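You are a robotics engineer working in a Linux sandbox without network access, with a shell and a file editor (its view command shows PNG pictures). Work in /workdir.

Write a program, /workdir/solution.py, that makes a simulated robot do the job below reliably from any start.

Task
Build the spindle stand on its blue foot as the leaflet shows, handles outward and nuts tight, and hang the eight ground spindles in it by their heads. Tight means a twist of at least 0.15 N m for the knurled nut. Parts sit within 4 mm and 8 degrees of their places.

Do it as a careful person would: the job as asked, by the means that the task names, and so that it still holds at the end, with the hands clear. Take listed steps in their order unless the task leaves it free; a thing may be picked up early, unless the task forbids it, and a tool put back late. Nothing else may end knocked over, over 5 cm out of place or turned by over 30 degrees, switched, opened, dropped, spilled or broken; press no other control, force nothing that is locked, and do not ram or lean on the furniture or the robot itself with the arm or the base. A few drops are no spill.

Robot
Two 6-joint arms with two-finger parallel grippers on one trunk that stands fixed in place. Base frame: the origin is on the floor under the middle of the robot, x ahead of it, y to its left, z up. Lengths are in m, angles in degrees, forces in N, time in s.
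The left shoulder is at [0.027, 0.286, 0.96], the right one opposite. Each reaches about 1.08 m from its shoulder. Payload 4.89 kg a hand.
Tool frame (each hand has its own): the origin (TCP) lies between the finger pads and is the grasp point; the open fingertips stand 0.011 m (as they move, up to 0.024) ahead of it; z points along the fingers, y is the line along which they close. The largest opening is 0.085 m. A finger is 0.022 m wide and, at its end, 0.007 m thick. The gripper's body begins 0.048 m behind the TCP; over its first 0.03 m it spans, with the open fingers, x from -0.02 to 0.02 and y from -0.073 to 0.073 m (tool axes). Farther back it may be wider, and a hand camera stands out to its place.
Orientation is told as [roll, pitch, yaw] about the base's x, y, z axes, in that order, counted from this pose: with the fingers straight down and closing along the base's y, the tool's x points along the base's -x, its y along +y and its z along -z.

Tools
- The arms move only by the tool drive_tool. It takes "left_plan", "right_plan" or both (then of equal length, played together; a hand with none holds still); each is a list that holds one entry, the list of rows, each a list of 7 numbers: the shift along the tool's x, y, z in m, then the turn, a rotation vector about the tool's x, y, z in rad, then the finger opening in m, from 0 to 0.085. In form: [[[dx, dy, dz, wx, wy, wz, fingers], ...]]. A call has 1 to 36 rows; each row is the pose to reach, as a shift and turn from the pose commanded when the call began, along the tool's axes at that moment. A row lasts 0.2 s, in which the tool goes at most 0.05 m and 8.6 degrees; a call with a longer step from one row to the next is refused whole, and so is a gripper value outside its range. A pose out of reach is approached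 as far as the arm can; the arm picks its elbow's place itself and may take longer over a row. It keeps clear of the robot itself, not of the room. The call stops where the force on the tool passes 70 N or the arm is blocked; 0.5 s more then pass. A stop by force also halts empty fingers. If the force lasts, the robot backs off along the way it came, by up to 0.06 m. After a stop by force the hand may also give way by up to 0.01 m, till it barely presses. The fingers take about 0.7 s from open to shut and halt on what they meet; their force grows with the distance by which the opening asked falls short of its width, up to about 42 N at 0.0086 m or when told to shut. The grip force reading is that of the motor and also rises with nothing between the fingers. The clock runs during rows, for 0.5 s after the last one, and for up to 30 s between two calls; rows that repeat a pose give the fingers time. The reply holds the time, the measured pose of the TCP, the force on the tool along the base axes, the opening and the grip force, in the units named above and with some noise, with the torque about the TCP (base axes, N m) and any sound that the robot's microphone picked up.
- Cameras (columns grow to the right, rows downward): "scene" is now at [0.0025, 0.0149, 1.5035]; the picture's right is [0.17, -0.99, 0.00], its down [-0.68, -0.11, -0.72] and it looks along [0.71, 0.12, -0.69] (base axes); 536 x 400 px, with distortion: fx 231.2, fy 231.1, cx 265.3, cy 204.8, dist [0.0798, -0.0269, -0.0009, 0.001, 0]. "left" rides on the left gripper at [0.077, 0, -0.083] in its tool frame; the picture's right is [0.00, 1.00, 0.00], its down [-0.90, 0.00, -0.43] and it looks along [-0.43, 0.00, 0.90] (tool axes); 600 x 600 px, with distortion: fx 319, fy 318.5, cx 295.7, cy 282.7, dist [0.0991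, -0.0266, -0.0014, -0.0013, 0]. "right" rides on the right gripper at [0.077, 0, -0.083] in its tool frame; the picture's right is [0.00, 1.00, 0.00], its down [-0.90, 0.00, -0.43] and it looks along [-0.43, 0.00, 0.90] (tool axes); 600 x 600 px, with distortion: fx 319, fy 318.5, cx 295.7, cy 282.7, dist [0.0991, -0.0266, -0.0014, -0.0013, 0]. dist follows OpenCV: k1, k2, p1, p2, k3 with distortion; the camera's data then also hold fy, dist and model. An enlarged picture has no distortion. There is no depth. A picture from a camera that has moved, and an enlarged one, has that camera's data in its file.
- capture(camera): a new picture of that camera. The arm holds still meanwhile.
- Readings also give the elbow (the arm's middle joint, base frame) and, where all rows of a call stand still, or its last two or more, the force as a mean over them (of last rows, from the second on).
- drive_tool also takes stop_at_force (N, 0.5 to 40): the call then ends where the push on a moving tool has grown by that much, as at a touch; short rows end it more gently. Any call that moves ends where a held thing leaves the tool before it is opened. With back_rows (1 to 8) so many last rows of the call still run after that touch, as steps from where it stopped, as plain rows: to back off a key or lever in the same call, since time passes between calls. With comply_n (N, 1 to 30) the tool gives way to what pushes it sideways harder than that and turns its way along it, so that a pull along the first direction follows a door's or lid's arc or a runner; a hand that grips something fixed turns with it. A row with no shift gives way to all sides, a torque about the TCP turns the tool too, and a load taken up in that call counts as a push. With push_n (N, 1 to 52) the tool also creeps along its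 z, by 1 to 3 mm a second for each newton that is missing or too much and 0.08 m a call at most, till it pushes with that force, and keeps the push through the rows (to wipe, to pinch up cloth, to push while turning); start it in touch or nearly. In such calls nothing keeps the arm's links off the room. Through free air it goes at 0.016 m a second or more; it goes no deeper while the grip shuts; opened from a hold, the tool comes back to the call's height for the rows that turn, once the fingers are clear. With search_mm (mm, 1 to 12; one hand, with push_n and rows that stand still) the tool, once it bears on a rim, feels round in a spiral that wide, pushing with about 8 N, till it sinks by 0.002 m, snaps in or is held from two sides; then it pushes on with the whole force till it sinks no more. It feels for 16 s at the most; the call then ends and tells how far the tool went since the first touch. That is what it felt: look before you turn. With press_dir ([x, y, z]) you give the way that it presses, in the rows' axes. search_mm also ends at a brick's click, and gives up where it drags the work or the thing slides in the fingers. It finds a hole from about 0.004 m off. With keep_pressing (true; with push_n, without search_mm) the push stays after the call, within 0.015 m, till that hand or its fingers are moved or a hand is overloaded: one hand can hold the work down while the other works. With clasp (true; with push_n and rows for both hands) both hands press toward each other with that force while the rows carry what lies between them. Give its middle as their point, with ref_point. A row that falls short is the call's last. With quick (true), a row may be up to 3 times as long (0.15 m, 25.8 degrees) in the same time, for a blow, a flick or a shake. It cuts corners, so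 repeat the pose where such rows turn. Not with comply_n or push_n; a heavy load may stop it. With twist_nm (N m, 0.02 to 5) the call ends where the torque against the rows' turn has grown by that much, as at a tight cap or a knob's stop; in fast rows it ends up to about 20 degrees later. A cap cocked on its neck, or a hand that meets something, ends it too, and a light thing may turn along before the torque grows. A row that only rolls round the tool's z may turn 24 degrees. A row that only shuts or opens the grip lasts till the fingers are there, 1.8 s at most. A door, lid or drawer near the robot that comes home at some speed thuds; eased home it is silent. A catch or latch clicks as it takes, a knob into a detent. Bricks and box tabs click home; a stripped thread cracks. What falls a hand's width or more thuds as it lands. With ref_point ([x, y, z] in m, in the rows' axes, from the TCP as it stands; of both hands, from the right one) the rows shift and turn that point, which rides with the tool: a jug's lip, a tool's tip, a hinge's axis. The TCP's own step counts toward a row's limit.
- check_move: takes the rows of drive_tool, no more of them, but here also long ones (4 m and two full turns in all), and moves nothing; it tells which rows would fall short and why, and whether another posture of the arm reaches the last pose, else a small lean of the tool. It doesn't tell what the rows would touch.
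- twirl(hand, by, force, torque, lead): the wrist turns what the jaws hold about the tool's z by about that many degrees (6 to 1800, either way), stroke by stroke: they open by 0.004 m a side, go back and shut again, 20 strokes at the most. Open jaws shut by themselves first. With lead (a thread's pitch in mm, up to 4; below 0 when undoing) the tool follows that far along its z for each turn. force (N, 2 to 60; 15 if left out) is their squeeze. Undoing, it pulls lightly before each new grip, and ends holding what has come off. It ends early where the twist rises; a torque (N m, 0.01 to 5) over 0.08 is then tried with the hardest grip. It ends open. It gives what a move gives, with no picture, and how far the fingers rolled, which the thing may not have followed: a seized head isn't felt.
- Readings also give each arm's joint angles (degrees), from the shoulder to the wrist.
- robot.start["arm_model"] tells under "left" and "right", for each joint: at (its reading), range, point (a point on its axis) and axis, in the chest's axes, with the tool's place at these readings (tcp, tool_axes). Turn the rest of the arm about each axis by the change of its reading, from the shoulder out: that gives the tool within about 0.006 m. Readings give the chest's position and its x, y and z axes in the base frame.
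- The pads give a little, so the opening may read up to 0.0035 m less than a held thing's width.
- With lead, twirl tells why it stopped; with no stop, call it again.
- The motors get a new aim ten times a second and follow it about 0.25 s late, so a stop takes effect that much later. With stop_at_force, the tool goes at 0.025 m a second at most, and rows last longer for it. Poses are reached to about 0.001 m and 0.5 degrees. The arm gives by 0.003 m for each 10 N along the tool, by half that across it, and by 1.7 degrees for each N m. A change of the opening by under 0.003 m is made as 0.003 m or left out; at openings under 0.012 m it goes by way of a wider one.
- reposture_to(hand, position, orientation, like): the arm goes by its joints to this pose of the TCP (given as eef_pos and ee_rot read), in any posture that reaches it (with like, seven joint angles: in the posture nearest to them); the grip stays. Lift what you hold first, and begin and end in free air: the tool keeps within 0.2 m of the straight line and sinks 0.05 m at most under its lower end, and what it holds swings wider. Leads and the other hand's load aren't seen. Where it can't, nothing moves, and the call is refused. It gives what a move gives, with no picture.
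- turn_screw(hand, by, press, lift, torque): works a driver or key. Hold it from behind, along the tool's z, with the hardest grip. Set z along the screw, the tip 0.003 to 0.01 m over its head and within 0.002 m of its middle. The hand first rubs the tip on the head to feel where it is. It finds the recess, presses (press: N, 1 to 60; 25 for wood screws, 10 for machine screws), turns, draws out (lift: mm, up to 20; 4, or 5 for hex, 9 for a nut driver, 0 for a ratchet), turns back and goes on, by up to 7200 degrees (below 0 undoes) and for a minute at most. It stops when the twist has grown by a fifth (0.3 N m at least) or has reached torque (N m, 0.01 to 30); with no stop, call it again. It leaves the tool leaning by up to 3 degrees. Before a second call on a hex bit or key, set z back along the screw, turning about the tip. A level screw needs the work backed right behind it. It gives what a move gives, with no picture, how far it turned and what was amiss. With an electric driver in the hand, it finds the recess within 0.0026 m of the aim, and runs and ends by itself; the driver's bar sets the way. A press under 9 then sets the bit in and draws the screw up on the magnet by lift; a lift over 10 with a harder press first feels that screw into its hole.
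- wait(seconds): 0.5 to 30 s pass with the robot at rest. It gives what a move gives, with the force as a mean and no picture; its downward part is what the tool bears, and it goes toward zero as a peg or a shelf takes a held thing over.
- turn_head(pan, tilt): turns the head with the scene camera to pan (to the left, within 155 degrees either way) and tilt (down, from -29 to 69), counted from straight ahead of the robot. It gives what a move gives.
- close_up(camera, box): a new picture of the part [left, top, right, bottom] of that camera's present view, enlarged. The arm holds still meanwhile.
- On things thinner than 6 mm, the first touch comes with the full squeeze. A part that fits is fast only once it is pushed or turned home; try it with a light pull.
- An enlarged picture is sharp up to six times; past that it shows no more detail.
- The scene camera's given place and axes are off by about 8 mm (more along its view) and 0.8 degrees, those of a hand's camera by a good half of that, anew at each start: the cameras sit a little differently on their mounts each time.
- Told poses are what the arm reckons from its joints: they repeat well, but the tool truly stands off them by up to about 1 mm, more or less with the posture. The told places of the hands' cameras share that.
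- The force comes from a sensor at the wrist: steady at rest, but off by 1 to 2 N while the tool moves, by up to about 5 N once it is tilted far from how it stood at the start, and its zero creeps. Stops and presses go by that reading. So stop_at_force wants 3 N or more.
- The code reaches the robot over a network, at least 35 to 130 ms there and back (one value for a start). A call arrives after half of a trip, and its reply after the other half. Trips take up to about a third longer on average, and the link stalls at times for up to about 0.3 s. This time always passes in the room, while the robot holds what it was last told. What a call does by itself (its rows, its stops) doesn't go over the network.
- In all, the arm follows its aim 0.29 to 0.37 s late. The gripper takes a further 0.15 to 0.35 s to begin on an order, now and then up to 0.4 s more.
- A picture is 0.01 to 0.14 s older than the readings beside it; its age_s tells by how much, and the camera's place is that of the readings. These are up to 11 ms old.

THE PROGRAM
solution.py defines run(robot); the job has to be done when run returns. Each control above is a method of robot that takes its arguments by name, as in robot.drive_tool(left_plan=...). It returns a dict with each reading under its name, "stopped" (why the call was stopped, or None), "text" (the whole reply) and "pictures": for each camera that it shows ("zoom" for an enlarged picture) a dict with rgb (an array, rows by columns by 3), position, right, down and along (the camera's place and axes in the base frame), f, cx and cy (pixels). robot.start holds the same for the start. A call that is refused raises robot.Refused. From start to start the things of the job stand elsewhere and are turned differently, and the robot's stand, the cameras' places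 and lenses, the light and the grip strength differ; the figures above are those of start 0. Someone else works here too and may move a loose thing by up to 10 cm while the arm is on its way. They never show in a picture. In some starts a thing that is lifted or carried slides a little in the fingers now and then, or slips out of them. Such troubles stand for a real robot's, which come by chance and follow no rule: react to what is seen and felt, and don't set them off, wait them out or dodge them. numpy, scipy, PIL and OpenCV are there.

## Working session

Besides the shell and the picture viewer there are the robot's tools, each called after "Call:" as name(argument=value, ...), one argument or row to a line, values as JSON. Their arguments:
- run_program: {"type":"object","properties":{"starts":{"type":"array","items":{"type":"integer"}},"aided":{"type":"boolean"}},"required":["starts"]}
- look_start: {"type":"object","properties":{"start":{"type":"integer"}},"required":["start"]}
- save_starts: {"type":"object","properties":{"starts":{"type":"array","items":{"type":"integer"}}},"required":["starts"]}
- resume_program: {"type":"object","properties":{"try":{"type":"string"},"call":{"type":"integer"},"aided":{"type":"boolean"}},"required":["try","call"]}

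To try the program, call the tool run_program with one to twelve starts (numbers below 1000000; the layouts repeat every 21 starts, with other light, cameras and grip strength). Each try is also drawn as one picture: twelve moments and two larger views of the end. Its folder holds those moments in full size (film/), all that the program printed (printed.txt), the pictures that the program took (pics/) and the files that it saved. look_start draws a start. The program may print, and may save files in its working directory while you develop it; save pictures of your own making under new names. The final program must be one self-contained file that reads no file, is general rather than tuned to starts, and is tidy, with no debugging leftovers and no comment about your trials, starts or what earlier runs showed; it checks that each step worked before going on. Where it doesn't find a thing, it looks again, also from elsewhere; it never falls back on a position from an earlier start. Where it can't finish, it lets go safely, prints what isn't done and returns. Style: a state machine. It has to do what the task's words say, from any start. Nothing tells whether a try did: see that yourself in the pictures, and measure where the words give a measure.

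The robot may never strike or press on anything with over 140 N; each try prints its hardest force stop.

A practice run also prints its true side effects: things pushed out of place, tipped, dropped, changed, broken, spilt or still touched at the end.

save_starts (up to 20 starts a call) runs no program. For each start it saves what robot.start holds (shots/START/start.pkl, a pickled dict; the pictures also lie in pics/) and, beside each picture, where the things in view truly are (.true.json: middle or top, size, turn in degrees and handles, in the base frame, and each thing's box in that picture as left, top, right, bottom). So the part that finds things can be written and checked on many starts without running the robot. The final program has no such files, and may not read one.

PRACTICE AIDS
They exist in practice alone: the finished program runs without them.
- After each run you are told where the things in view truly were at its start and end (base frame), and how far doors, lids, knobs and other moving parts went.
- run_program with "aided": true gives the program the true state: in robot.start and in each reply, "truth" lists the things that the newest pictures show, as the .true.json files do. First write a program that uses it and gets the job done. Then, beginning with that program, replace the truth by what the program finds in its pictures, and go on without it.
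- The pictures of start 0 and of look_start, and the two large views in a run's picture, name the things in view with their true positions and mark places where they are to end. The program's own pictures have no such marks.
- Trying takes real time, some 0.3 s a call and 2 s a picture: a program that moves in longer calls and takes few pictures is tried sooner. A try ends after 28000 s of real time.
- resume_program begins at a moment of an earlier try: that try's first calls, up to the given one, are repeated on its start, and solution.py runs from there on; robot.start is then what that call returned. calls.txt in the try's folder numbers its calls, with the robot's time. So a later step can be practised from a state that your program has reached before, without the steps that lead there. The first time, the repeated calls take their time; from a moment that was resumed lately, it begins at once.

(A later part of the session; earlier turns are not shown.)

```bash
cd /workdir && cat src/60_foot.py src/62_legs.py src/64_plate.py src/66_handles.py
```

```text
# ---------------------------------------------------------------- step 1: the foot


def plate_hold(stand):
    """Where the left hand will have to be to set the plate on a stand at this pose."""
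    return Pose(stand([0, -0.05, PLATE_TOP]), tool_axes(stand.yaw + 90, 90, 90))


def in_reach(bench, stand):
    """Whether the left hand can do all the steps on a stand at this pose."""
    places = [*(CORNERS + 0.2 * Z), *(HOLES + 0.29 * Z)]
    above = [Pose(stand(place), tool_axes(stand.yaw + 90)) for place in places]
    return abs(wrap(stand.yaw + 90)) < 25 and bench.left.reaches(plate_hold(stand), *above)


def place_for_foot(bench, views):
    """A free spot to turn the foot on, and the pose between the boards in which to build on it."""
    def taken(rgb):
        red, blue, _ = tints(rgb)
        return is_wood(rgb) | is_green(rgb) | is_yellow(rgb) | ((blue > 0.1) & (red > -0.15))

    plan = Plan(at_height(bench.rack([0, 0.3, 0]), bench.top + BOARD_HEIGHT), 0.32, 0.004)
    under_foot = (np.abs(bench.stand.inverse()(plan.points))[..., :2] < [0.135, 0.09]).all(-1)
    filled = ((plan.votes(views, taken) > 0) & ~under_foot).astype(np.uint8)
    filled = cv2.morphologyEx(filled, cv2.MORPH_OPEN, np.ones((3, 3), np.uint8))
    free = cv2.distanceTransform(1 - filled, cv2.DIST_L2, 5) * plan.cell
    ahead = plan.points[..., 0] - bench.rack.p[0]
    aside = plan.points[..., 1] - plan.points[..., 1].mean()
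    worth = np.minimum(free, 0.17) - 0.3 * np.abs(ahead) - 0.05 * np.abs(aside)
    pivot = plan.points.reshape(-1, 3)[worth.argmax()]
    for forward, yaw in product(np.arange(0.02, 0.1, 0.01), (-90, -82)):
        x = min(bench.rack.p[0] - 0.02, 0.72) + forward
        row = np.abs(plan.points[:, 0, 0] - x).argmin()
        y = plan.points[row, (np.minimum(free[row], 0.18) - 0.3 * np.abs(plan.points[row, :, 1] - pivot[1])).argmax(), 1]
        goal = Pose([x, y, bench.stand.p[2]], about(Z, yaw))
        if in_reach(bench, goal.shifted(-0.012 * X)):
            return at_height(pivot, goal.p[2]), goal
    raise Setback("there is no place for the foot within reach")


def slide_foot(bench, pivot, goal):
    """Take the foot by a socket and walk it to the goal, turning it on the way at `pivot`.

    The fingers cannot twist it against its friction outright, so it is kept gliding to and fro
    along the line from the socket to its middle, which takes no twist.
    """
    arm, foot = bench.left, bench.stand
    turn = wrap(goal.yaw - foot.yaw, 180)
    if abs(turn) < 20:
        pivot = (foot.p + goal.p) / 2
    stations = [(foot.p, 0.0), (pivot, 0.0), (pivot, turn), (goal.p, turn)]
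    way = []
    for (p, a), (q, b) in zip(stations, stations[1:]):
        steps = int(np.ceil(max(norm(q - p) / 0.007, abs(b - a) / 4, 1)))
        way += [Pose(p + (q - p) * t, about(Z, foot.yaw + a + (b - a) * t)) for t in np.arange(1, steps + 1) / steps]

    def merit(hold):
        poses = [pose @ hold for pose in [foot] + way[::-max(len(way) // 5, 1)]]
        postures = [arm.posture(pose) for pose in poses + [poses[0].shifted(0.08 * Z)]]
        if any(q is None for q in postures) or np.ptp([q[5] for q in postures]) > np.pi:
            return -np.inf
        gap = room([pose.shifted(0.03 * Z) for pose in poses], 0.05, bench.tall_things()).min()
        return min(gap, 0.03) - 0.004 * abs(postures[0][5]) - 0.02 * norm(poses[0].p - arm.base)

    holds = [Pose(corner + 0.007 * Z, tool_axes(head)) for corner in CORNERS for head in (0, 90, 180, 270)]
    hold = max(holds, key=merit)
    if merit(hold) == -np.inf:
        raise Setback("the foot is out of reach")
    bench.go(arm, (foot @ hold).shifted(0.035 * Z), 0.05)
    socket = foot @ Pose(level(hold.p))
    seen, share = follow([arm.look()], socket_shape, socket, 0.006, 0, leeway(0.003, 0.003))
    if share < 0.5:
        raise Setback("the foot is no longer where it was")
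    take(arm, (foot @ hold).shifted(seen.p - socket.p), 0.035, 0.024)
    held = foot.inverse() @ arm.pose
    strokes = [pose @ Pose(0.011 * (-1) ** k * unit(level(held.p))) for k, pose in enumerate(way)] + way[-1:]
    stopped = arm.play([pose @ held for pose in strokes for _ in range(2)])
    note("slid", arm.width, arm.reading("wrist_torque"))
    bench.stand = arm.pose @ held.inverse()
    arm.grip(0.038)
    arm.shift(0.06 * Z)
    if stopped:
        raise Setback("the foot stuck")


def measure_foot(bench):
    """Look at the bare foot again; keeps its pose with x to the robot's right."""
    for view in bench.views(bench.left, bench.stand.p, 0.27):
        foot = bench.foot_in(view, bench.stand.p, 0.3)
        if foot is not None:
            foot = refine([view], foot_with([]), Pose(at_height(foot.p, bench.top + FOOT_HEIGHT), about(Z, foot.yaw)),
                          leeway(0.003, 0.003, yaw=2))
            bench.stand = Pose(foot.p, about(Z, wrap(foot.yaw + 90, 180) - 90))
            return
    raise Setback("the foot was lost from view")


# ---------------------------------------------------------------- step 2: the legs


def leg_end(eye):
    """A leg's lower end: its outline and the lower edges of the faces that are turned to the eye."""
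    faces = [out for out in (X, -X, Y, -Y) if eye @ out > 0.02]
    runs = [0.005 * np.cross(Z, out) for out in faces]
    return joined([bar_outline(eye, 0.006, 0.001, 0.02, 12),
                   *(segment(0.0057 * out - run, 0.0057 * out + run, out - Z, 10, -1) for out, run in zip(faces, runs))])


def held_leg(eye):
    return joined([leg_end(eye), leg_shape(eye)])


def leg_slide(view, leg):
    """How far a leg has slid down: to where the plain face that it turns to the camera ends."""
    face = max((X, -X, Y, -Y), key=lambda out: out @ leg.inverse()(view.pose.p))
    run = np.arange(0.03, -0.09, -0.001)
    strip = 0.006 * face + run[:, None, None] * Z + np.linspace(-0.004, 0.004, 5)[None, :, None] * np.cross(Z, face)
    colours = sample(view.smooth(1), view.project(leg(strip)))
    change = contrast(colours[:-4], colours[4:], 0, colours[:10].mean()).mean(1)
    first = int(np.argmax(change > 0.07))
    return -run[first + change[first:first + 3].argmax() + 2]


def leg_in_hand(view, leg):
    """Measure the leg in the fingers, which may have slid down in them."""
    slide = leg_slide(view, leg)
    if abs(slide) > 0.004:
        leg = leg @ Pose(-slide * Z)
    leg = refine([view], held_leg, leg, leeway(0.001, 0.001, 0.002, 1, 1), (0.003, 0.002, 0.001))
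    note("leg in hand", slide * 1e3, leg.tilt, agreement([view], leg_end, leg))
    return leg


def find_legs(bench):
    """Find the legs that stand in the rack, with the left camera."""
    missing, shares = len(CORNERS) - len(bench.legs_in), []
    for view in bench.views(bench.left, bench.rack([0.02, 0, 0.06]), 0.33):
        guess = Pose(at_height(bench.rack.p, bench.top + BOARD_HEIGHT), bench.rack.R)
        rack, share = follow([view], rack_shape, guess, 0.018, 3, leeway(0.002, 0.002, yaw=1))
        if share > 0.3:
            bench.rack = rack
            shares.append([agreement([view], leg_shape, rack @ slot, 0.001) for slot in LEG_SLOTS])
            note("legs", rack.p, rack.yaw, share, np.array(shares[-1]))
            if (np.max(shares, 0) > 0.65).sum() >= missing:
                break
    if not shares:
        raise Setback("the rack is no longer where it was")
    best = np.max(shares, 0)
    bench.standing_legs = [bench.rack @ LEG_SLOTS[k] for k in sorted(np.argsort(-best)[:missing]) if best[k] > 0.55]


def leg_grasp(bench, leg):
    """A grasp on a standing leg, with the hand leaning no more than its reach needs."""
    for lean, height, head in product(range(40, 66, 5), (0.07, 0.085, 0.1), (0, -90)):
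        axes = tool_axes(leg.yaw + head, lean)
        grasp = Pose(leg(height * Z) - 0.008 * axes[:, 2], axes)
        before = grasp.shifted(-0.045 * axes[:, 2])
        lowest = grasp.shifted(-0.006 * Z)
        if (bench.allows(bench.left, grasp, grasp.shifted(0.04 * Z))
                and room([lowest, before], 0.035, bench.all_things(bench.left)).min() > 0.008
                and lowest(CAMERA)[2] > bench.stand.p[2] + 0.034):
            return grasp
    raise Setback("the leg is out of reach")


def fetch_leg(bench):
    """Take the nearest leg from the rack; returns its pose in the hand."""
    arm = bench.left
    leg = bench.standing_legs.pop(0)
    grasp = leg_grasp(bench, leg)
    bench.go(arm, grasp.shifted(-0.045 * grasp.R[:, 2]), 0.035)
    seen, share = follow([arm.look()], leg_shape, leg, 0, 0, leeway(0.0005, 0.001))
    note("leg", (seen.p - leg.p) * 1e3, share)
    if share < 0.4:
        raise Setback("the leg is no longer where it was")
    take(arm, grasp.shifted(seen.p - leg.p), 0.04, LEG_SIDE)
    held = arm.pose.inverse() @ seen
    arm.load = held(rod_points(LEG_LENGTH))
    arm.shift(0.04 * Z, step=0.01)
    return held


def seat_leg(bench, held, corner):
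    """Put the leg in the hand into a socket."""
    arm = bench.left
    socket = bench.stand @ Pose(CORNERS[corner])

    def hand_over(height):
        """The hand's pose that puts the leg upright, square with the socket and this high over it."""
        poses = [socket @ Pose(height * Z, about(Z, turn)) @ held.inverse() for turn in (0, 90, 180, 270)]
        return max(poses, key=lambda pose: pose.R[0, 2])

    def depth():
        return (socket.p - (arm.pose @ held).p)[2]

    bench.go(arm, hand_over(0.07))
    check_hold(arm, LEG_SIDE, "leg")
    held = arm.pose.inverse() @ leg_in_hand(arm.look(), arm.pose @ held)
    arm.move(hand_over(0.025), step=0.02)
    check_hold(arm, LEG_SIDE, "leg")
    view = arm.look()
    socket, share = follow([view], socket_shape, socket, 0.005, 0, leeway(0.002, 0.002))
    note("hover", (socket.p - bench.stand(CORNERS[corner])) * 1e3, share)
    if share < 0.5:
        raise Setback("the socket is no longer where it was")
    held = arm.pose.inverse() @ leg_in_hand(view, arm.pose @ held)
    for attempt in range(8):
        arm.settle(hand_over(0.003), held.p, within=0.0003)
        touched = arm.shift(-0.015 * Z, step=0.003, stop_at_force=5)
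        note("down", touched, ((arm.pose @ held).p - socket.p) * 1e3, arm.force)
        if depth() > 0.006:
            break
        check_hold(arm, LEG_SIDE, "leg")
        view = arm.look_at([socket(0.014 * d) for d in (X, -X, Y, -Y)] + [socket(0.02 * Z)], 6)
        socket = refine([view], socket_shape, socket, leeway(0.0005, 0.0005))
        leg = arm.pose @ held
        end = scan([view], leg_end, Pose(at_height(leg.p, socket.p[2]), leg.R), 0.009, step=0.0005)
        end = refine([view], leg_end, end, leeway(0.001, 0.001), (0.0008, 0.0005))
        note("touch", (end.p - socket.p) * 1e3, agreement([view], socket_shape, socket), agreement([view], leg_end, end))
        if attempt and norm(level(end.p - leg.p)) > 0.0025:
            # So large a change after the first touch means that the leg has swung in the fingers.
            pads = arm.pose(0.008 * Z)
            end = Pose(end.p, rotation(swing(leg.p - pads, end.p - pads)) @ end.R)
        held = arm.pose.inverse() @ end
        if attempt >= 3 and norm(end.p - socket.p) < 0.001:
            arm.feel(6, 0.001)
            if depth() > 0.003:
                break
        arm.shift(0.004 * Z)
    else:
        raise Setback("the leg would not enter its socket")
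    arm.shift(-(SOCKET_DEPTH + 0.005 - depth()) * Z, step=0.004, stop_at_force=10)
    if depth() < 0.01:
        raise Setback("the leg sticks in its socket")
    if depth() < SOCKET_DEPTH - 0.004:
        arm.feel(20, 0.001)
    note("home", ((arm.pose @ held).p - socket.p) * 1e3, arm.force)
    arm.grip(0.035)
    arm.shift(-0.06 * arm.pose.R[:, 2])
    place = socket @ Pose(-SOCKET_DEPTH * Z)
    leg, share = follow([arm.look()], leg_shape, place, 0, 0, leeway(0.0005, 0.0005, 0.003, 0.5, 0.5))
    note("seated", (leg.p - place.p) * 1e3, leg.tilt, share)
    if share < 0.5 or norm(leg.p - place.p) > 0.003:
        raise Setback("the leg does not stand in its socket")


# ---------------------------------------------------------------- step 3: the plate

PLATE_RAILS = 0.032


def find_plate(bench):
    """The pose of the plate on its rails, with y pointing away from the robot."""
    target = at_height(bench.stand([-0.33, 0.12, 0]), bench.top + PLATE_RAILS + PLATE_THICKNESS)
    for view in bench.views(bench.left, target, 0.36):
        plate, score = find_flat([view], is_yellow, PLATE_BOXES, target, 0.3, 0.004, np.arange(-180, 0, 3), 0.016)
        plate = scan([view], plate_shape, plate, 0.009, 3, 0.009)
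        plate, share = follow([view], plate_shape, plate, 0, 0, leeway(0.002, 0.002, 0.003, 1, 1, 1))
        note("plate", score, plate.p, plate.yaw, plate.tilt, share)
        if score > 0.5 and share > 0.5:
            return plate
    raise Setback("the plate was not found")


def fetch_plate(bench):
    """Pinch the plate's near edge from a slant, and let it tip up into the fingers as they rise."""
    arm, plate = bench.left, find_plate(bench)
    slant, bite = np.radians(45), 0.018
    gap = (PLATE_THICKNESS + bite * np.sin(slant)) / np.cos(slant)
    opening = gap + 0.007
    edge = plate @ Pose([0, -0.064, -PLATE_THICKNESS])
    axes = tool_axes(90, 90 - np.degrees(slant), 90)
    forward, upward = axes[:, 2], np.cross(X, axes[:, 2])
    grasp = Pose((bite - fingertip_lead(opening)) * forward + (opening / 2 - 0.0015) * upward, axes)
    before = grasp.shifted([0, -0.034, 0.032])
    bench.go(arm, edge @ before, opening)
    view = arm.look()
    seen, share = follow([view], plate_shape, plate, 0, 0, leeway(0.001, 0.001, 0.001, yaw=0.5))
    note("plate close", seen.p, seen.yaw, share)
    if share < 0.5:
        raise Setback("the plate is no longer where it was")
    edge = seen @ Pose([0, -0.064, -PLATE_THICKNESS])
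    if arm.play([edge @ grasp.shifted([0, -0.014, 0.01]), edge @ grasp], stop_at_force=7):
        arm.move(edge @ before)
        raise Setback("the fingers met something")
    width = arm.grip(0)
    note("pinched", width, gap, arm.force, arm.reading("wrist_torque"))
    pivot, way = edge([0, 0.119, 0]), []
    for t in np.arange(1, 11) / 10:
        lifted = edge.turned(-edge.R[:, 0] * np.radians(25) * t, pivot)
        left = slant * (1 - t)
        gap = (PLATE_THICKNESS + bite * np.sin(left)) / np.cos(left)
        axes = tool_axes(90, 90 - np.degrees(left), 90)
        way.append(lifted @ Pose((bite - fingertip_lead(gap)) * axes[:, 2] + gap / 2 * np.cross(X, axes[:, 2]), axes))
    arm.play(way)
    note("tipped", arm.width, arm.force, arm.reading("wrist_torque"))
    held = way[-1].inverse() @ lifted @ Pose([0, 0.064, PLATE_THICKNESS])
    arm.load = held(np.array(list(product(np.linspace(-0.105, 0.105, 7), (-0.06, 0.0, 0.06), (-0.003,)))))
    arm.shift(0.05 * Z, step=0.01)
    note("lifted", arm.width, arm.force, arm.reading("wrist_torque"))
    return held


def seat_plate(bench, held):
    """Lower the plate over the four studs, guided by the right camera."""
    arm, eye = bench.left, bench.right
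    middle = bench.stand(PLATE_TOP * Z)
    views = [bench.view(eye, middle, 0.3, lean=20, turn=turn) for turn in (-10, 35)]
    stand, share = follow(views, foot_with(bench.legs_in), bench.stand, 0.006, 1, leeway(0.002, 0.002, 0.001, yaw=1))
    note("stand by right", stand.p, stand.yaw, share)
    if share < 0.5:
        raise Setback("the stand is no longer where it was")
    over = stand @ Pose((STUD_TIP + PLATE_THICKNESS + 0.008) * Z)
    bench.go(arm, over @ held.inverse())
    for _ in range(6):
        check_hold(arm, PLATE_THICKNESS, "plate")
        view = eye.look()
        plate = scan([view], plate_shape, arm.pose @ held, 0.012, 4, 0.005)
        plate, share = follow([view], plate_shape, plate, 0, 0, leeway(0.002, 0.002, 0.003, 2, 2, 2))
        held = arm.pose.inverse() @ plate
        miss = max(norm(level(plate(corner) - over(corner))) for corner in CORNERS)
        note("plate in hand", (plate.p - over.p) * 1e3, plate.yaw - over.yaw, plate.tilt, share, miss)
        if miss > 0.001 or plate.tilt > 0.7:
            arm.settle(over @ held.inverse(), held.p, within=0.0004)
            continue
        arm.shift(-0.041 * Z, step=0.005, stop_at_force=8)
        note("lowered", ((arm.pose @ held).p - stand.p) * 1e3, arm.force, arm.reading("wrist_torque"))
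        if (arm.pose @ held).p[2] < stand.p[2] + STUD_TIP - 0.008:
            break
        arm.move(over @ held.inverse(), step=0.01)
    else:
        raise Setback("the plate would not go over the studs")
    arm.grip(0.03)
    arm.shift(-0.05 * arm.pose.R[:, 2])
    place = stand @ Pose(PLATE_TOP * Z)
    plate, share = follow([eye.look()], plate_shape, place, 0, 0, leeway(0.002, 0.002, 0.003, 2, 2, 2))
    note("plate seated", (plate.p - place.p) * 1e3, plate.tilt, share)
    if share < 0.45 or norm(plate.p - place.p) > 0.004 or plate.tilt > 2:
        raise Setback("the plate does not lie on the legs")


# ---------------------------------------------------------------- step 4: the handles


def handle_in(bench, view, near, half):
    """The rough pose of a handle that lies about in a picture, or None."""
    centre = at_height(near, bench.top + BOARD_HEIGHT + 0.007)
    pose, score = find_flat([bench.without_stand(view)], is_green, HANDLE_BOXES, centre, half, 0.002,
                            np.arange(0, 360, 6), 0.008)
    note("handle", pose.p, pose.yaw, score)
    return pose.shifted(0.003 * Z) if score > 0.35 else None


def find_handle(bench):
    """Find a handle that is not on the stand, and measure it from two sides."""
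    arm = bench.left
    for place in ([-0.33, 0.0, 0], [-0.5, 0.0, 0], [0.0, 0.0, 0]):
        target = at_height(bench.stand(place), bench.top)
        for view in bench.views(arm, target, 0.38):
            handle = handle_in(bench, view, target, 0.33)
            if handle is None:
                continue
            views = [bench.view(arm, handle.p, 0.27, lean=lean, turn=turn) for lean, turn in ((25, -40), (0, 0))]
            handle = handle_in(bench, views[-1], handle.p, 0.17)
            if handle is None:
                continue
            fits = []
            for roll, pitch in ((0, 0), (12, 0), (-12, 0), (0, 15), (0, -15)):
                guess = displaced(handle, leeway(roll=roll, pitch=pitch))
                guess = scan(views[::-1], handle_shape, guess, 0.006, 4, 0.009)
                fits.append(follow(views, handle_shape, guess, 0, 0, leeway(0.003, 0.003, 0.003, 6, 8, 3)))
                note("  fit", fits[-1][0].p, fits[-1][0].yaw, fits[-1][0].tilt, fits[-1][1])
                if fits[-1][1] > 0.8:
                    break
            handle, share = max(fits, key=lambda fit: fit[1])
            if share > 0.55:
                return handle
    raise Setback("no handle was found")


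def handle_place(stand, end):
    """The pose of the handle at one end (1 or -1) of the stand, its loop outward."""
    return stand @ Pose([0.095 * end, 0, HANDLE_TOP], about(Z, 90 - 90 * end))


def handle_grasp(bench, handle):
    """The plainest grasp on a handle's bar that has room and suits a free end of the stand.

    Returns the grasp, the opening for it, the handle's pose in the hand once the jaws
    have turned it square with them, and that end.
    """
    arm, ends = bench.left, [end for end in HANDLE_ENDS if end not in bench.handles_on]
    ways = product((90, -90), range(-45, 46, 15), (0, 0.02, -0.02), range(-14, 15, 7))
    for head, lean, aside, twist in sorted(ways, key=lambda way: abs(way[1]) / 20 + abs(way[2]) / 0.02 + abs(way[3]) / 6):
        axes = tool_axes(head, lean)
        corner = fingertip_lead(BAR_WIDTH) * axes[:, 2] - 0.011 * abs(axes[2, 0]) * Z
        hold = Pose(aside * Y + (0.0015 - BAR_HEIGHT) * Z - corner, axes)
        grasp = handle @ hold.turned(np.radians(twist) * Z, aside * Y)
        opening = BAR_WIDTH + 0.011 + 0.022 * np.sin(np.radians(abs(twist)))
        way_in = [grasp.shifted(-back * grasp.R[:, 2]) for back in (0, 0.03, 0.06, 0.09)]
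        if room(way_in, opening, bench.tall_things()).min() < 0.01 or not bench.allows(arm, *way_in[::3]):
            continue
        for end in ends:
            places = [(handle_place(bench.stand, end) @ hold).turned(np.radians(slack) * Z) for slack in (-3, 3)]
            if bench.allows(arm, *places, places[0].shifted(0.06 * Z)):
                note("handle grasp", head, lean, aside, twist, end)
                return grasp, opening, hold.inverse(), end
    raise Setback("there is no way to take hold of the handle")


def fetch_handle(bench):
    """Take a handle by its bar; returns its pose in the hand and the end of the stand that it is for."""
    arm, handle = bench.left, find_handle(bench)
    grasp, opening, held, end = handle_grasp(bench, handle)
    bench.go(arm, grasp.shifted(-0.03 * grasp.R[:, 2]), opening)
    seen, share = follow([arm.look()], handle_shape, handle, 0, 0, leeway(0.001, 0.001, yaw=1))
    note("handle close", (seen.p - handle.p) * 1e3, share)
    if share < 0.4:
        raise Setback("the handle is no longer where it was")
    take(arm, seen @ handle.inverse() @ grasp, 0.03, BAR_WIDTH, slack=0.005)
    arm.load = held(np.array(list(product((0.0, 0.033), np.linspace(-0.058, 0.058, 5), (-0.005,)))))
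    arm.shift(0.03 * unit(Z - arm.pose.R[:, 2]), step=0.01)
    return held, end


def seat_handle(bench, held, end):
    """Lower the handle in the hand over the two studs at one end of the stand."""
    arm = bench.left
    above = STUD_TIP - PLATE_TOP + 0.005

    def hand_over():
        return handle_place(bench.stand, end).shifted(above * Z) @ held.inverse()

    bench.go(arm, hand_over())
    for _ in range(6):
        check_hold(arm, BAR_WIDTH, "handle")
        view = arm.look()
        bench.follow_plate(view)
        handle, share = follow([view], handle_shape, arm.pose @ held, 0.006, 1, leeway(0.002, 0.002, 0.002, 3, 1, 1))
        note("handle in hand", (handle.p - (arm.pose @ held).p) * 1e3, handle.tilt, share)
        held = arm.pose.inverse() @ handle
        arm.settle(hand_over(), held.p, within=0.0004)
        arm.shift(-(above + 0.003) * Z, step=0.005, stop_at_force=6)
        height = ((arm.pose @ held).p - handle_place(bench.stand, end).p)[2]
        note("lowered", ((arm.pose @ held).p - handle_place(bench.stand, end).p) * 1e3, arm.force, arm.reading("wrist_torque"))
        if height < 0.012:
            break
        arm.move(hand_over(), step=0.01)
    else:
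        raise Setback("the handle would not go over the studs")
    arm.grip(0.03)
    arm.shift(0.05 * Z)
    place = handle_place(bench.stand, end)
    handle, share = follow([arm.look()], handle_shape, place, 0, 0, leeway(0.001, 0.001, 0.002, 2, 2, 1))
    note("handle seated", (handle.p - place.p) * 1e3, handle.tilt, share)
    if share < 0.4 or norm(handle.p - place.p) > 0.003:
        raise Setback("the handle does not lie on the plate")
```

```bash
cd /workdir && cat src/68_nuts.py
```

```text
# ---------------------------------------------------------------- step 5: the nuts

# A nut's frame lies in the middle of its knurl, z pointing away from the collar.
KNURL_RADIUS, KNURL_HALF, COLLAR_RADIUS, COLLAR_END = 0.011, 0.0055, 0.0078, 0.0105
NUT_RIMS = np.array([(KNURL_HALF, 0.0103), (KNURL_HALF - 0.0006, KNURL_RADIUS), (0.0006 - KNURL_HALF, KNURL_RADIUS),
                     (0.0005 - COLLAR_END, COLLAR_RADIUS), (-COLLAR_END, 0.0073)])
NUT_WIDTH, NUT_OPENING = 2 * KNURL_RADIUS, 0.03
NUT_UNDER_TOOL = fingertip_lead(NUT_WIDTH) - KNURL_HALF + 0.0005
SNUG, TIGHT, FIRM = 0.1, 0.17, 0.26


def nut_shape(eye):
    """The rims of a nut that show from the eye, and the sides of its knurl."""
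    def arc(z, radius, count, least):
        rim = circle(z * Z, radius, count)
        return rim[rim.across @ unit(level(eye)) > least]

    parts = [rod_outline(eye, KNURL_RADIUS, -KNURL_HALF, KNURL_HALF, 3)]
    steep = abs(unit(eye)[2])
    if steep < 0.2:
        parts += [arc(KNURL_HALF, 0.0106, 32, 0), arc(-KNURL_HALF, 0.0106, 32, 0), arc(-COLLAR_END, 0.0075, 24, 0.3)]
    elif eye[2] > 0:
        parts += [arc(KNURL_HALF, 0.0106, 32, -2), arc(KNURL_HALF, 0.0037, 24, -2), arc(-0.005, KNURL_RADIUS, 32, 0.2)]
    else:
        parts += [arc(-COLLAR_END, 0.0075, 24, -2), arc(-COLLAR_END, 0.0037, 24, -2),
                  arc(-KNURL_HALF, 0.0106, 32, -0.6), arc(0.005, KNURL_RADIUS, 32, 0.2)]
    return joined(parts)


def nut_reach(axes, normals):
    """How far a nut stands out from its middle along each normal, for each direction of its axis."""
    along = (axes @ normals.T)[..., None]
    return (along * NUT_RIMS[:, 0] + np.sqrt(np.maximum(1 - along ** 2, 0)) * NUT_RIMS[:, 1]).max(-1)


def brass_outline(view, near, radius):
    """The normals of planes through the camera that touch the brass thing near a place, or None."""
    scale, middle = view.pixels_per_metre(near), view.project(near)
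    rows, columns = np.indices(view.clear.shape)
    away = np.hypot(columns - middle[0], rows - middle[1])
    mask = is_brass(view.smooth(0.0002 * scale)) & (away < radius * scale) & (view.clear > 0)
    size = max(int(0.0012 * scale), 2)
    mask = cv2.morphologyEx(mask.astype(np.uint8), cv2.MORPH_OPEN, np.ones((size | 1,) * 2, np.uint8))
    labels = cv2.connectedComponents(mask)[1]
    counts = np.bincount(labels[(away < 0.012 * scale) & (labels > 0)], minlength=1)
    if counts.max() < (0.008 * scale) ** 2:
        return None
    hull = cv2.convexHull(np.argwhere(labels == counts.argmax())[:, ::-1].astype(np.float32))[:, 0]
    rays, sight = unit(view.ray(hull)), unit(near - view.pose.p)
    flat = rays / (rays @ sight)[:, None] - sight
    first = unit(np.cross(sight, view.pose.R[:, 0]))
    outward = np.array([about(sight, angle) @ first for angle in range(0, 360, 12)])
    return unit(outward - (flat @ outward.T).max(0)[:, None] * sight)


def nut_guesses(views, near):
    """Some unlike poses of a nut whose outline fits the brass in the pictures, the best first."""
    count = 2000
    height = 1 - (2 * np.arange(count) + 1) / count
    turn = np.arange(count) * np.pi * (3 - np.sqrt(5))
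    axes = np.c_[np.sqrt(1 - height ** 2)[:, None] * np.c_[np.cos(turn), np.sin(turn)], height]
    for radius in (0.024, 0.016):
        outlines = [(view, brass_outline(view, near, radius)) for view in views]
        outlines = [(view, normals) for view, normals in outlines if normals is not None]
        if len(outlines) < 2:
            return []
        normals = np.vstack([normals for _, normals in outlines])
        aims = np.concatenate([normals @ view.pose.p for view, normals in outlines]) - nut_reach(axes, normals)
        weights = np.ones_like(aims)
        for _ in range(6):
            middles = np.linalg.solve(np.einsum("kn,ni,nj->kij", weights, normals, normals),
                                      ((weights * aims) @ normals)[..., None])[..., 0]
            misses = middles @ normals.T - aims
            weights = 1 / (1 + (misses / 0.0004) ** 2)
        misfits = np.minimum(np.abs(misses), 0.001).mean(1)
        near = middles[misfits.argmin()]
    guesses = []
    for _ in range(6):
        best = misfits.argmin()
        guesses.append((Pose(middles[best], rotation(swing(Z, axes[best]))), misfits[best]))
        misfits[axes @ axes[best] > 0.88] = np.inf
    return guesses


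def face_marks(view, nut):
    """The share of the nut's face that is not plain in a picture, as it should be."""
    eye = nut.inverse()(view.pose.p)
    if abs(unit(eye)[2]) < 0.35:
        return 0.0
    z, radii = (KNURL_HALF, np.arange(0.0048, 0.0097, 0.0004)) if eye[2] > 0 else (-COLLAR_END, (0.0048, 0.0055, 0.0062))
    pixels = view.project(nut(np.array([circle(z * Z, radius, 24).points for radius in radii])))
    brightness = np.log(sample(view.smooth(1), pixels).mean(-1) + 8)
    return float((np.ptp(brightness, axis=0) > 0.2).mean())


def fit_nut(views, near):
    """The pose of the nut near a place, and how well the pictures bear it out."""
    best = (None, 0.0)
    for guess, misfit in nut_guesses(views, near):
        nut = refine(views, nut_shape, guess, leeway(0.001, 0.001, 0.001, 6, 6), (0.0012, 0.0007))
        marks = np.mean([face_marks(view, nut) for view in views])
        score = agreement(views, nut_shape, nut, 0.0004) - 500 * misfit - 0.3 * marks
        note("    nut guess", guess.R[:, 2], round(misfit * 1e3, 2), "->", nut.R[:, 2], round(marks, 2), round(score, 2))
        if score > best[1]:
            best = (nut, score)
    return best


def brass_spots(bench, view, centre, half):
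    """The places on the bench at which a picture shows a nut-sized patch of brass."""
    plan = Plan(at_height(centre, bench.top + 0.018), half, 0.002)
    brass = (plan.votes([bench.without_stand(view)], is_brass) > 0).astype(np.float32)
    filled, spots = cv2.GaussianBlur(brass, (0, 0), 3), []
    off_table = np.abs(plan.points[..., 0] - bench.rack.p[0]) > 0.22
    filled[off_table | (cv2.dilate(cv2.blur(brass, (25, 25)), np.ones((15, 15))) > 0.6)] = 0
    while filled.max() > 0.4 and len(spots) < 8:
        spots.append(plan.points.reshape(-1, 3)[filled.argmax()])
        filled[np.linalg.norm(plan.points - spots[-1], axis=-1) < 0.019] = 0
    return spots


def survey_nuts(bench):
    """Look for the loose nuts: on and round the rack, then farther off."""
    missing = len(CORNERS) - len(bench.nuts_on)
    bench.loose_nuts = []
    for arm, target in ((bench.right, bench.rack([-0.06, 0, 0])), (bench.right, bench.rack([0.05, -0.15, 0])),
                        (bench.left, bench.stand([0, -0.08, -FOOT_HEIGHT]))):
        for view in bench.views(bench.call_up(arm), target, 0.33):
            if arm is bench.right:
                bench.follow_rack(view)
            for spot in brass_spots(bench, view, target, 0.3):
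                if all(norm(level(spot - nut.p)) > 0.018 for nut in bench.loose_nuts):
                    bench.loose_nuts.append(Pose(spot))
            note("nuts", [nut.p for nut in bench.loose_nuts])
            if len(bench.loose_nuts) >= missing:
                return
        if bench.loose_nuts:
            return
    raise Setback("no nut was found")


def measure_nut(bench, arm, near):
    """The pose of the nut near a place, from enlarged pictures taken from three sides."""
    views = []
    for lean, turn in ((30, 45), (0, 0), (30, -45), (15, 90), (15, -90)):
        if bench.vantage(arm, near, 0.17, lean, turn) is None:
            continue
        bench.visit(arm, near, 0.17, lean=lean, turn=turn)
        views.append(bench.without_stand(arm.look_at([near], 50)))
        nut, score = fit_nut(views, near) if len(views) > 2 else (None, 0.0)
        if score > 0.5:
            note("nut", nut.p, nut.R[:, 2], nut.tilt, score)
            return nut
    raise Setback("the nut could not be made out")


def among_nuts(bench, arm):
    return bench.all_things(arm) + [(nut, (0.011, 0.011, 0.011)) for nut in bench.loose_nuts]


def standing_flat(bench, arm, nut):
    """The nut's pose on the left arm's reckoning if it stands upright on a level place, else None."""
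    height = nut.p[2] - COLLAR_END - arm.top
    support = min((0.0, BOARD_HEIGHT, BOARD_HEIGHT + BLOCK_HEIGHT), key=lambda level: abs(level - height))
    if nut.tilt < 8 and abs(support - height) < 0.003:
        return Pose(at_height(nut.p, bench.top + support + COLLAR_END))
    return None


def screwing_grasp(bench, nut):
    """The left hand's grasp from straight above on an upright nut, or None if there is no room or reach."""
    arm, place = bench.left, nut.p + NUT_UNDER_TOOL * Z
    turns = np.arange(-90, 91, 15)
    grasps = [Pose(place, tool_axes(arm.bearing(place) + turn)) for turn in turns]
    gaps = room(grasps, NUT_OPENING, among_nuts(bench, arm))
    best = (np.minimum(gaps, 0.005) - 1e-5 * np.abs(turns)).argmax()
    return grasps[best] if gaps[best] > 0.002 and bench.allows(arm, grasps[best], grasps[best].shifted(0.06 * Z)) else None


def nut_grasps(bench, arm, nut):
    """The grasps on a nut for which there is room, each as a pose, the width gripped and a cost."""
    axis = nut.R[:, 2]
    first = unit(np.cross(axis, Z)) if 5 < nut.tilt < 175 else unit(np.cross(axis, X))
    ways = [(about(axis, spin) @ first, nut.p, NUT_WIDTH) for spin in range(0, 360, 15)]
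    ways += [(side * axis, nut([0, 0, (KNURL_HALF - COLLAR_END) / 2]), KNURL_HALF + COLLAR_END) for side in (-1, 1)]
    grasps, things = [], among_nuts(bench, arm)
    for across, middle, width in ways:
        poses, costs = [], []
        for lean, bite, aside in product(range(-40, 41, 10), (0.001, 0.0035, 0.006), (0, -0.004, 0.004)):
            ahead = about(across, lean) @ unit(across[2] * across - Z)
            if abs(across[2]) < 0.6 and ahead[2] < -0.7 and (bite > 0.003 or abs(ahead @ axis) > 0.7):
                axes = np.column_stack([np.cross(across, ahead), across, ahead])
                poses.append(Pose(middle + axes @ [aside, 0, bite - fingertip_lead(width)], axes))
                costs.append((1 + ahead[2]) + 40 * (0.006 - bite) + 20 * abs(aside))
        if poses:
            gaps = room(poses, width + NUT_OPENING - NUT_WIDTH, things)
            grasps += [(pose, width, cost + cramp(gap)) for pose, cost, gap in zip(poses, costs, gaps) if gap > 0.0008]
    return grasps


def cramp(gap):
    return (max(0.004 - gap, 0) / 0.003) ** 2


def landing_cost(before, after):
    """How bad it is to let a nut go at a tilt, given the tilt at which it lay; None where it may fall any way."""
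    if after < 26:
        return (after / 22) ** 2
    if 80 < after < 108:
        return (3 if before > 115 else 8) + ((after - 92) / 14) ** 2
    return 12 if after > 160 else None


def set_down_pose(bench, arm, held, width, lean):
    """Where the hand, at a lean, can set its nut down on the rack for the left hand to take; or None."""
    axis = tool_axes(0, lean, 180) @ held.R[:, 2]
    low = nut_reach(axis[None], -Z[None])[0, 0]
    rack, things = Pose(at_height(bench.rack.p, arm.top + BOARD_HEIGHT), bench.rack.R), among_nuts(bench, arm)
    spots = [rack([x, y, 0]) for y in (0.06, 0.112, 0.0, -0.06) for x in (-0.046, -0.078)]
    if axis[2] > 0.8:
        spots += [rack([0, y, BLOCK_HEIGHT]) for y in (0.06, 0.0, -0.06)]
    choices = []
    for spot in spots:
        upright = Pose(at_height(spot, spot[2] - arm.top + bench.top + COLLAR_END))
        if any(norm(level(spot - nut.p)) < 0.036 for nut in bench.loose_nuts):
            continue
        if axis[2] > 0.8 and screwing_grasp(bench, upright) is None:
            continue
        axes = [tool_axes(rack.yaw + head, lean, 180) for head in range(0, 360, 15)]
        poses = [Pose(spot + (low + 0.001) * Z - R @ held.p, R) for R in axes]
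        gaps = room(poses, width + NUT_OPENING - NUT_WIDTH, things)
        choices += [(cramp(gap) + 0.01 * len(choices) / 24, pose) for gap, pose in zip(gaps, poses) if gap > 0.001]
    for _, pose in sorted(choices, key=lambda choice: choice[0]):
        if bench.allows(arm, pose, pose.shifted(0.05 * Z)):
            return pose
    return None


def plan_turning(bench, arm, nut):
    """The grasp and the setting down that bring a nut nearest to standing upright."""
    plans = []
    for grasp, width, cost in nut_grasps(bench, arm, nut):
        held = grasp.inverse() @ nut
        for lean in range(-40, 81, 5):
            landing = landing_cost(nut.tilt, angle_between(tool_axes(0, lean, 180) @ held.R[:, 2], Z))
            if landing is not None:
                plans.append((cost + landing + (lean / 70) ** 2, grasp, width, held, lean))
    reached, placed = {}, {}
    for cost, grasp, width, held, lean in sorted(plans, key=lambda plan: plan[0]):
        if id(grasp) not in reached:
            reached[id(grasp)] = bench.allows(arm, grasp, grasp.shifted(-0.03 * grasp.R[:, 2]), grasp.shifted(0.05 * Z))
        kind = (lean, *np.round(np.r_[held.p * 1000, held.R[:, 2] * 10]))
        if reached[id(grasp)] and kind not in placed and len(placed) < 150:
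            placed[kind] = set_down_pose(bench, arm, held, width, lean)
            if placed[kind] is not None:
                note("plan", round(cost, 2), "pick", grasp.R[:, 2], width, held.p * 1e3, "place lean", lean, placed[kind].R[:, 2], bench.rack.inverse()((placed[kind] @ held).p), (placed[kind] @ held).tilt, len(placed))
                return grasp, width, placed[kind]
    raise Setback("there is no way to take hold of the nut")


def turn_nut(bench, arm, nut):
    """Take a nut and set it down nearer to upright, within the left hand's reach; returns where."""
    grasp, width, place = plan_turning(bench, arm, nut)
    opening = width + NUT_OPENING - NUT_WIDTH
    bench.go(arm, grasp.shifted(-0.03 * grasp.R[:, 2]), opening)
    seen = sight(arm.look_at([nut.p], 50), nut_shape, nut, unit(nut.p - arm.pose(CAMERA)), "nut")
    take(arm, grasp.shifted(seen.p - nut.p), 0.03, width, slack=0.003)
    held = arm.pose.inverse() @ seen
    arm.shift(0.04 * Z, step=0.01)
    bench.go(arm, place.shifted(0.03 * Z))
    check_hold(arm, width, "nut")
    arm.settle(place.shifted(0.005 * Z), held.p, within=0.001)
    arm.shift(-0.009 * Z, step=0.002, stop_at_force=4)
    note("set down", (arm.pose.p - place.p) * 1e3, arm.force)
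    spot = (arm.pose @ held).p
    arm.grip(opening + 0.002)
    arm.shift(0.035 * unit(Z - arm.pose.R[:, 2]), step=0.01)
    return spot


def fetch_nut(bench, nut):
    """Take an upright nut from above with the left hand; returns its pose in the hand."""
    arm, grasp = bench.left, screwing_grasp(bench, nut)
    bench.go(arm, grasp.shifted(0.03 * Z), NUT_OPENING)
    seen = sight(arm.look_at([nut.p], 50), nut_shape, nut, Z, "nut")
    take(arm, grasp.shifted(seen.p - nut.p), 0.03, NUT_WIDTH)
    held = arm.pose.inverse() @ Pose(seen.p, arm.pose.R @ FINGERS_DOWN)
    arm.shift(0.03 * Z, step=0.01)
    return held


def nut_seat(stand, corner):
    """The pose of a nut that is screwed home."""
    return stand @ Pose(CORNERS[corner] + (HANDLE_TOP + COLLAR_END) * Z)


def nut_on_stud(view, seat):
    """How high over its seat a picture shows a nut on the stud, or None."""
    fits = [follow([view], nut_shape, seat.shifted(height * Z), 0, 0, leeway(0.0005, 0.0005, 0.002))
            for height in np.arange(0, 0.0121, 0.003)]
    nut, share = max(fits, key=lambda fit: fit[1])
    note("nut on stud", (nut.p - seat.p) * 1e3, share)
    return nut.p[2] - seat.p[2] if share > 0.6 else None


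def set_nut(bench, held, corner):
    """Lower the nut in the hand onto a stud, and keep hold of it."""
    arm = bench.left

    def seat():
        return nut_seat(bench.stand, corner).p

    def hand_over(height):
        return Pose(seat() + height * Z, about(Z, arm.bearing(seat()))) @ held.inverse()

    stud = STUD_TIP - HANDLE_TOP
    bench.go(arm, hand_over(stud + 0.015))
    for _ in range(4):
        check_hold(arm, NUT_WIDTH, "nut")
        bench.follow_plate(arm.look())
        nut = arm.pose @ held
        nut, share = follow([arm.look_at([nut.p], 50)], nut_shape, nut, 0, 0, leeway(0.001, 0.0005))
        note("nut in hand", (nut.p - (arm.pose @ held).p) * 1e3, share)
        held = arm.pose.inverse() @ nut
        arm.settle(hand_over(stud + 0.002), held.p, within=0.0003)
        arm.shift(-(stud + 0.002) * Z, step=0.003, stop_at_force=5)
        note("on stud", ((arm.pose @ held).p - seat()) * 1e3, arm.force)
        if ((arm.pose @ held).p - seat())[2] < stud - 0.005:
            return
        arm.move(hand_over(stud + 0.015), step=0.01)
    raise Setback("the nut would not go over the stud")


def regrip_nut(bench, corner):
    """Take hold of a nut that is on its stud already; returns how high over its seat it is."""
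    arm, seat = bench.left, nut_seat(bench.stand, corner)
    grasp = Pose(seat.p + NUT_UNDER_TOOL * Z, tool_axes(arm.bearing(seat.p)))
    bench.go(arm, grasp.shifted(0.04 * Z), NUT_OPENING)
    bench.follow_plate(arm.look())
    moved = nut_seat(bench.stand, corner)
    height = nut_on_stud(arm.look_at([moved.p], 50), moved)
    if height is None:
        raise Setback("there is no nut on the stud")
    take(arm, grasp.shifted(moved.p - seat.p + height * Z), 0.025, NUT_WIDTH)
    return height


def run_down(arm):
    """Twirl the nut in the hand down its stud until the twist rises, and rise from it."""
    for _ in range(3):
        stopped = arm.link.call("twirl", hand=arm.side, by=1800, force=25, torque=SNUG, lead=1)["stopped"]
        note("twirled", arm.link.readings["fingers rolled"], stopped)
        if stopped:
            break
    arm.opening = arm.width
    arm.shift(0.04 * Z)


def pull_tight(arm):
    """Twist the nut in the hand in slow strokes, firmly unless the fingers slip; returns whether it is tight."""
    start = arm.pose
    stroke = [start @ Pose(np.zeros(3), about(Z, 1.5 * (row + 1))) for row in range(MOST_ROWS)]
    for torque in (FIRM, FIRM, TIGHT, TIGHT, TIGHT):
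        stopped = arm.play(stroke, twist_nm=torque)
        note("pulled", torque, bool(stopped), turn_between(start, arm.pose))
        if stopped and "torque grew" in stopped:
            return True
        arm.grip(NUT_OPENING)
        arm.move(start)
        arm.grip(0)
    return False


def tighten_nut(bench, corner):
    """Screw a nut down its stud until it is tight."""
    arm = bench.left
    if not holds(arm, NUT_WIDTH):
        regrip_nut(bench, corner)
    for _ in range(3):
        run_down(arm)
        if regrip_nut(bench, corner) < 0.0025 and pull_tight(arm):
            arm.grip(NUT_OPENING)
            arm.shift(0.04 * Z)
            return
    raise Setback("the nut is not tight")
```

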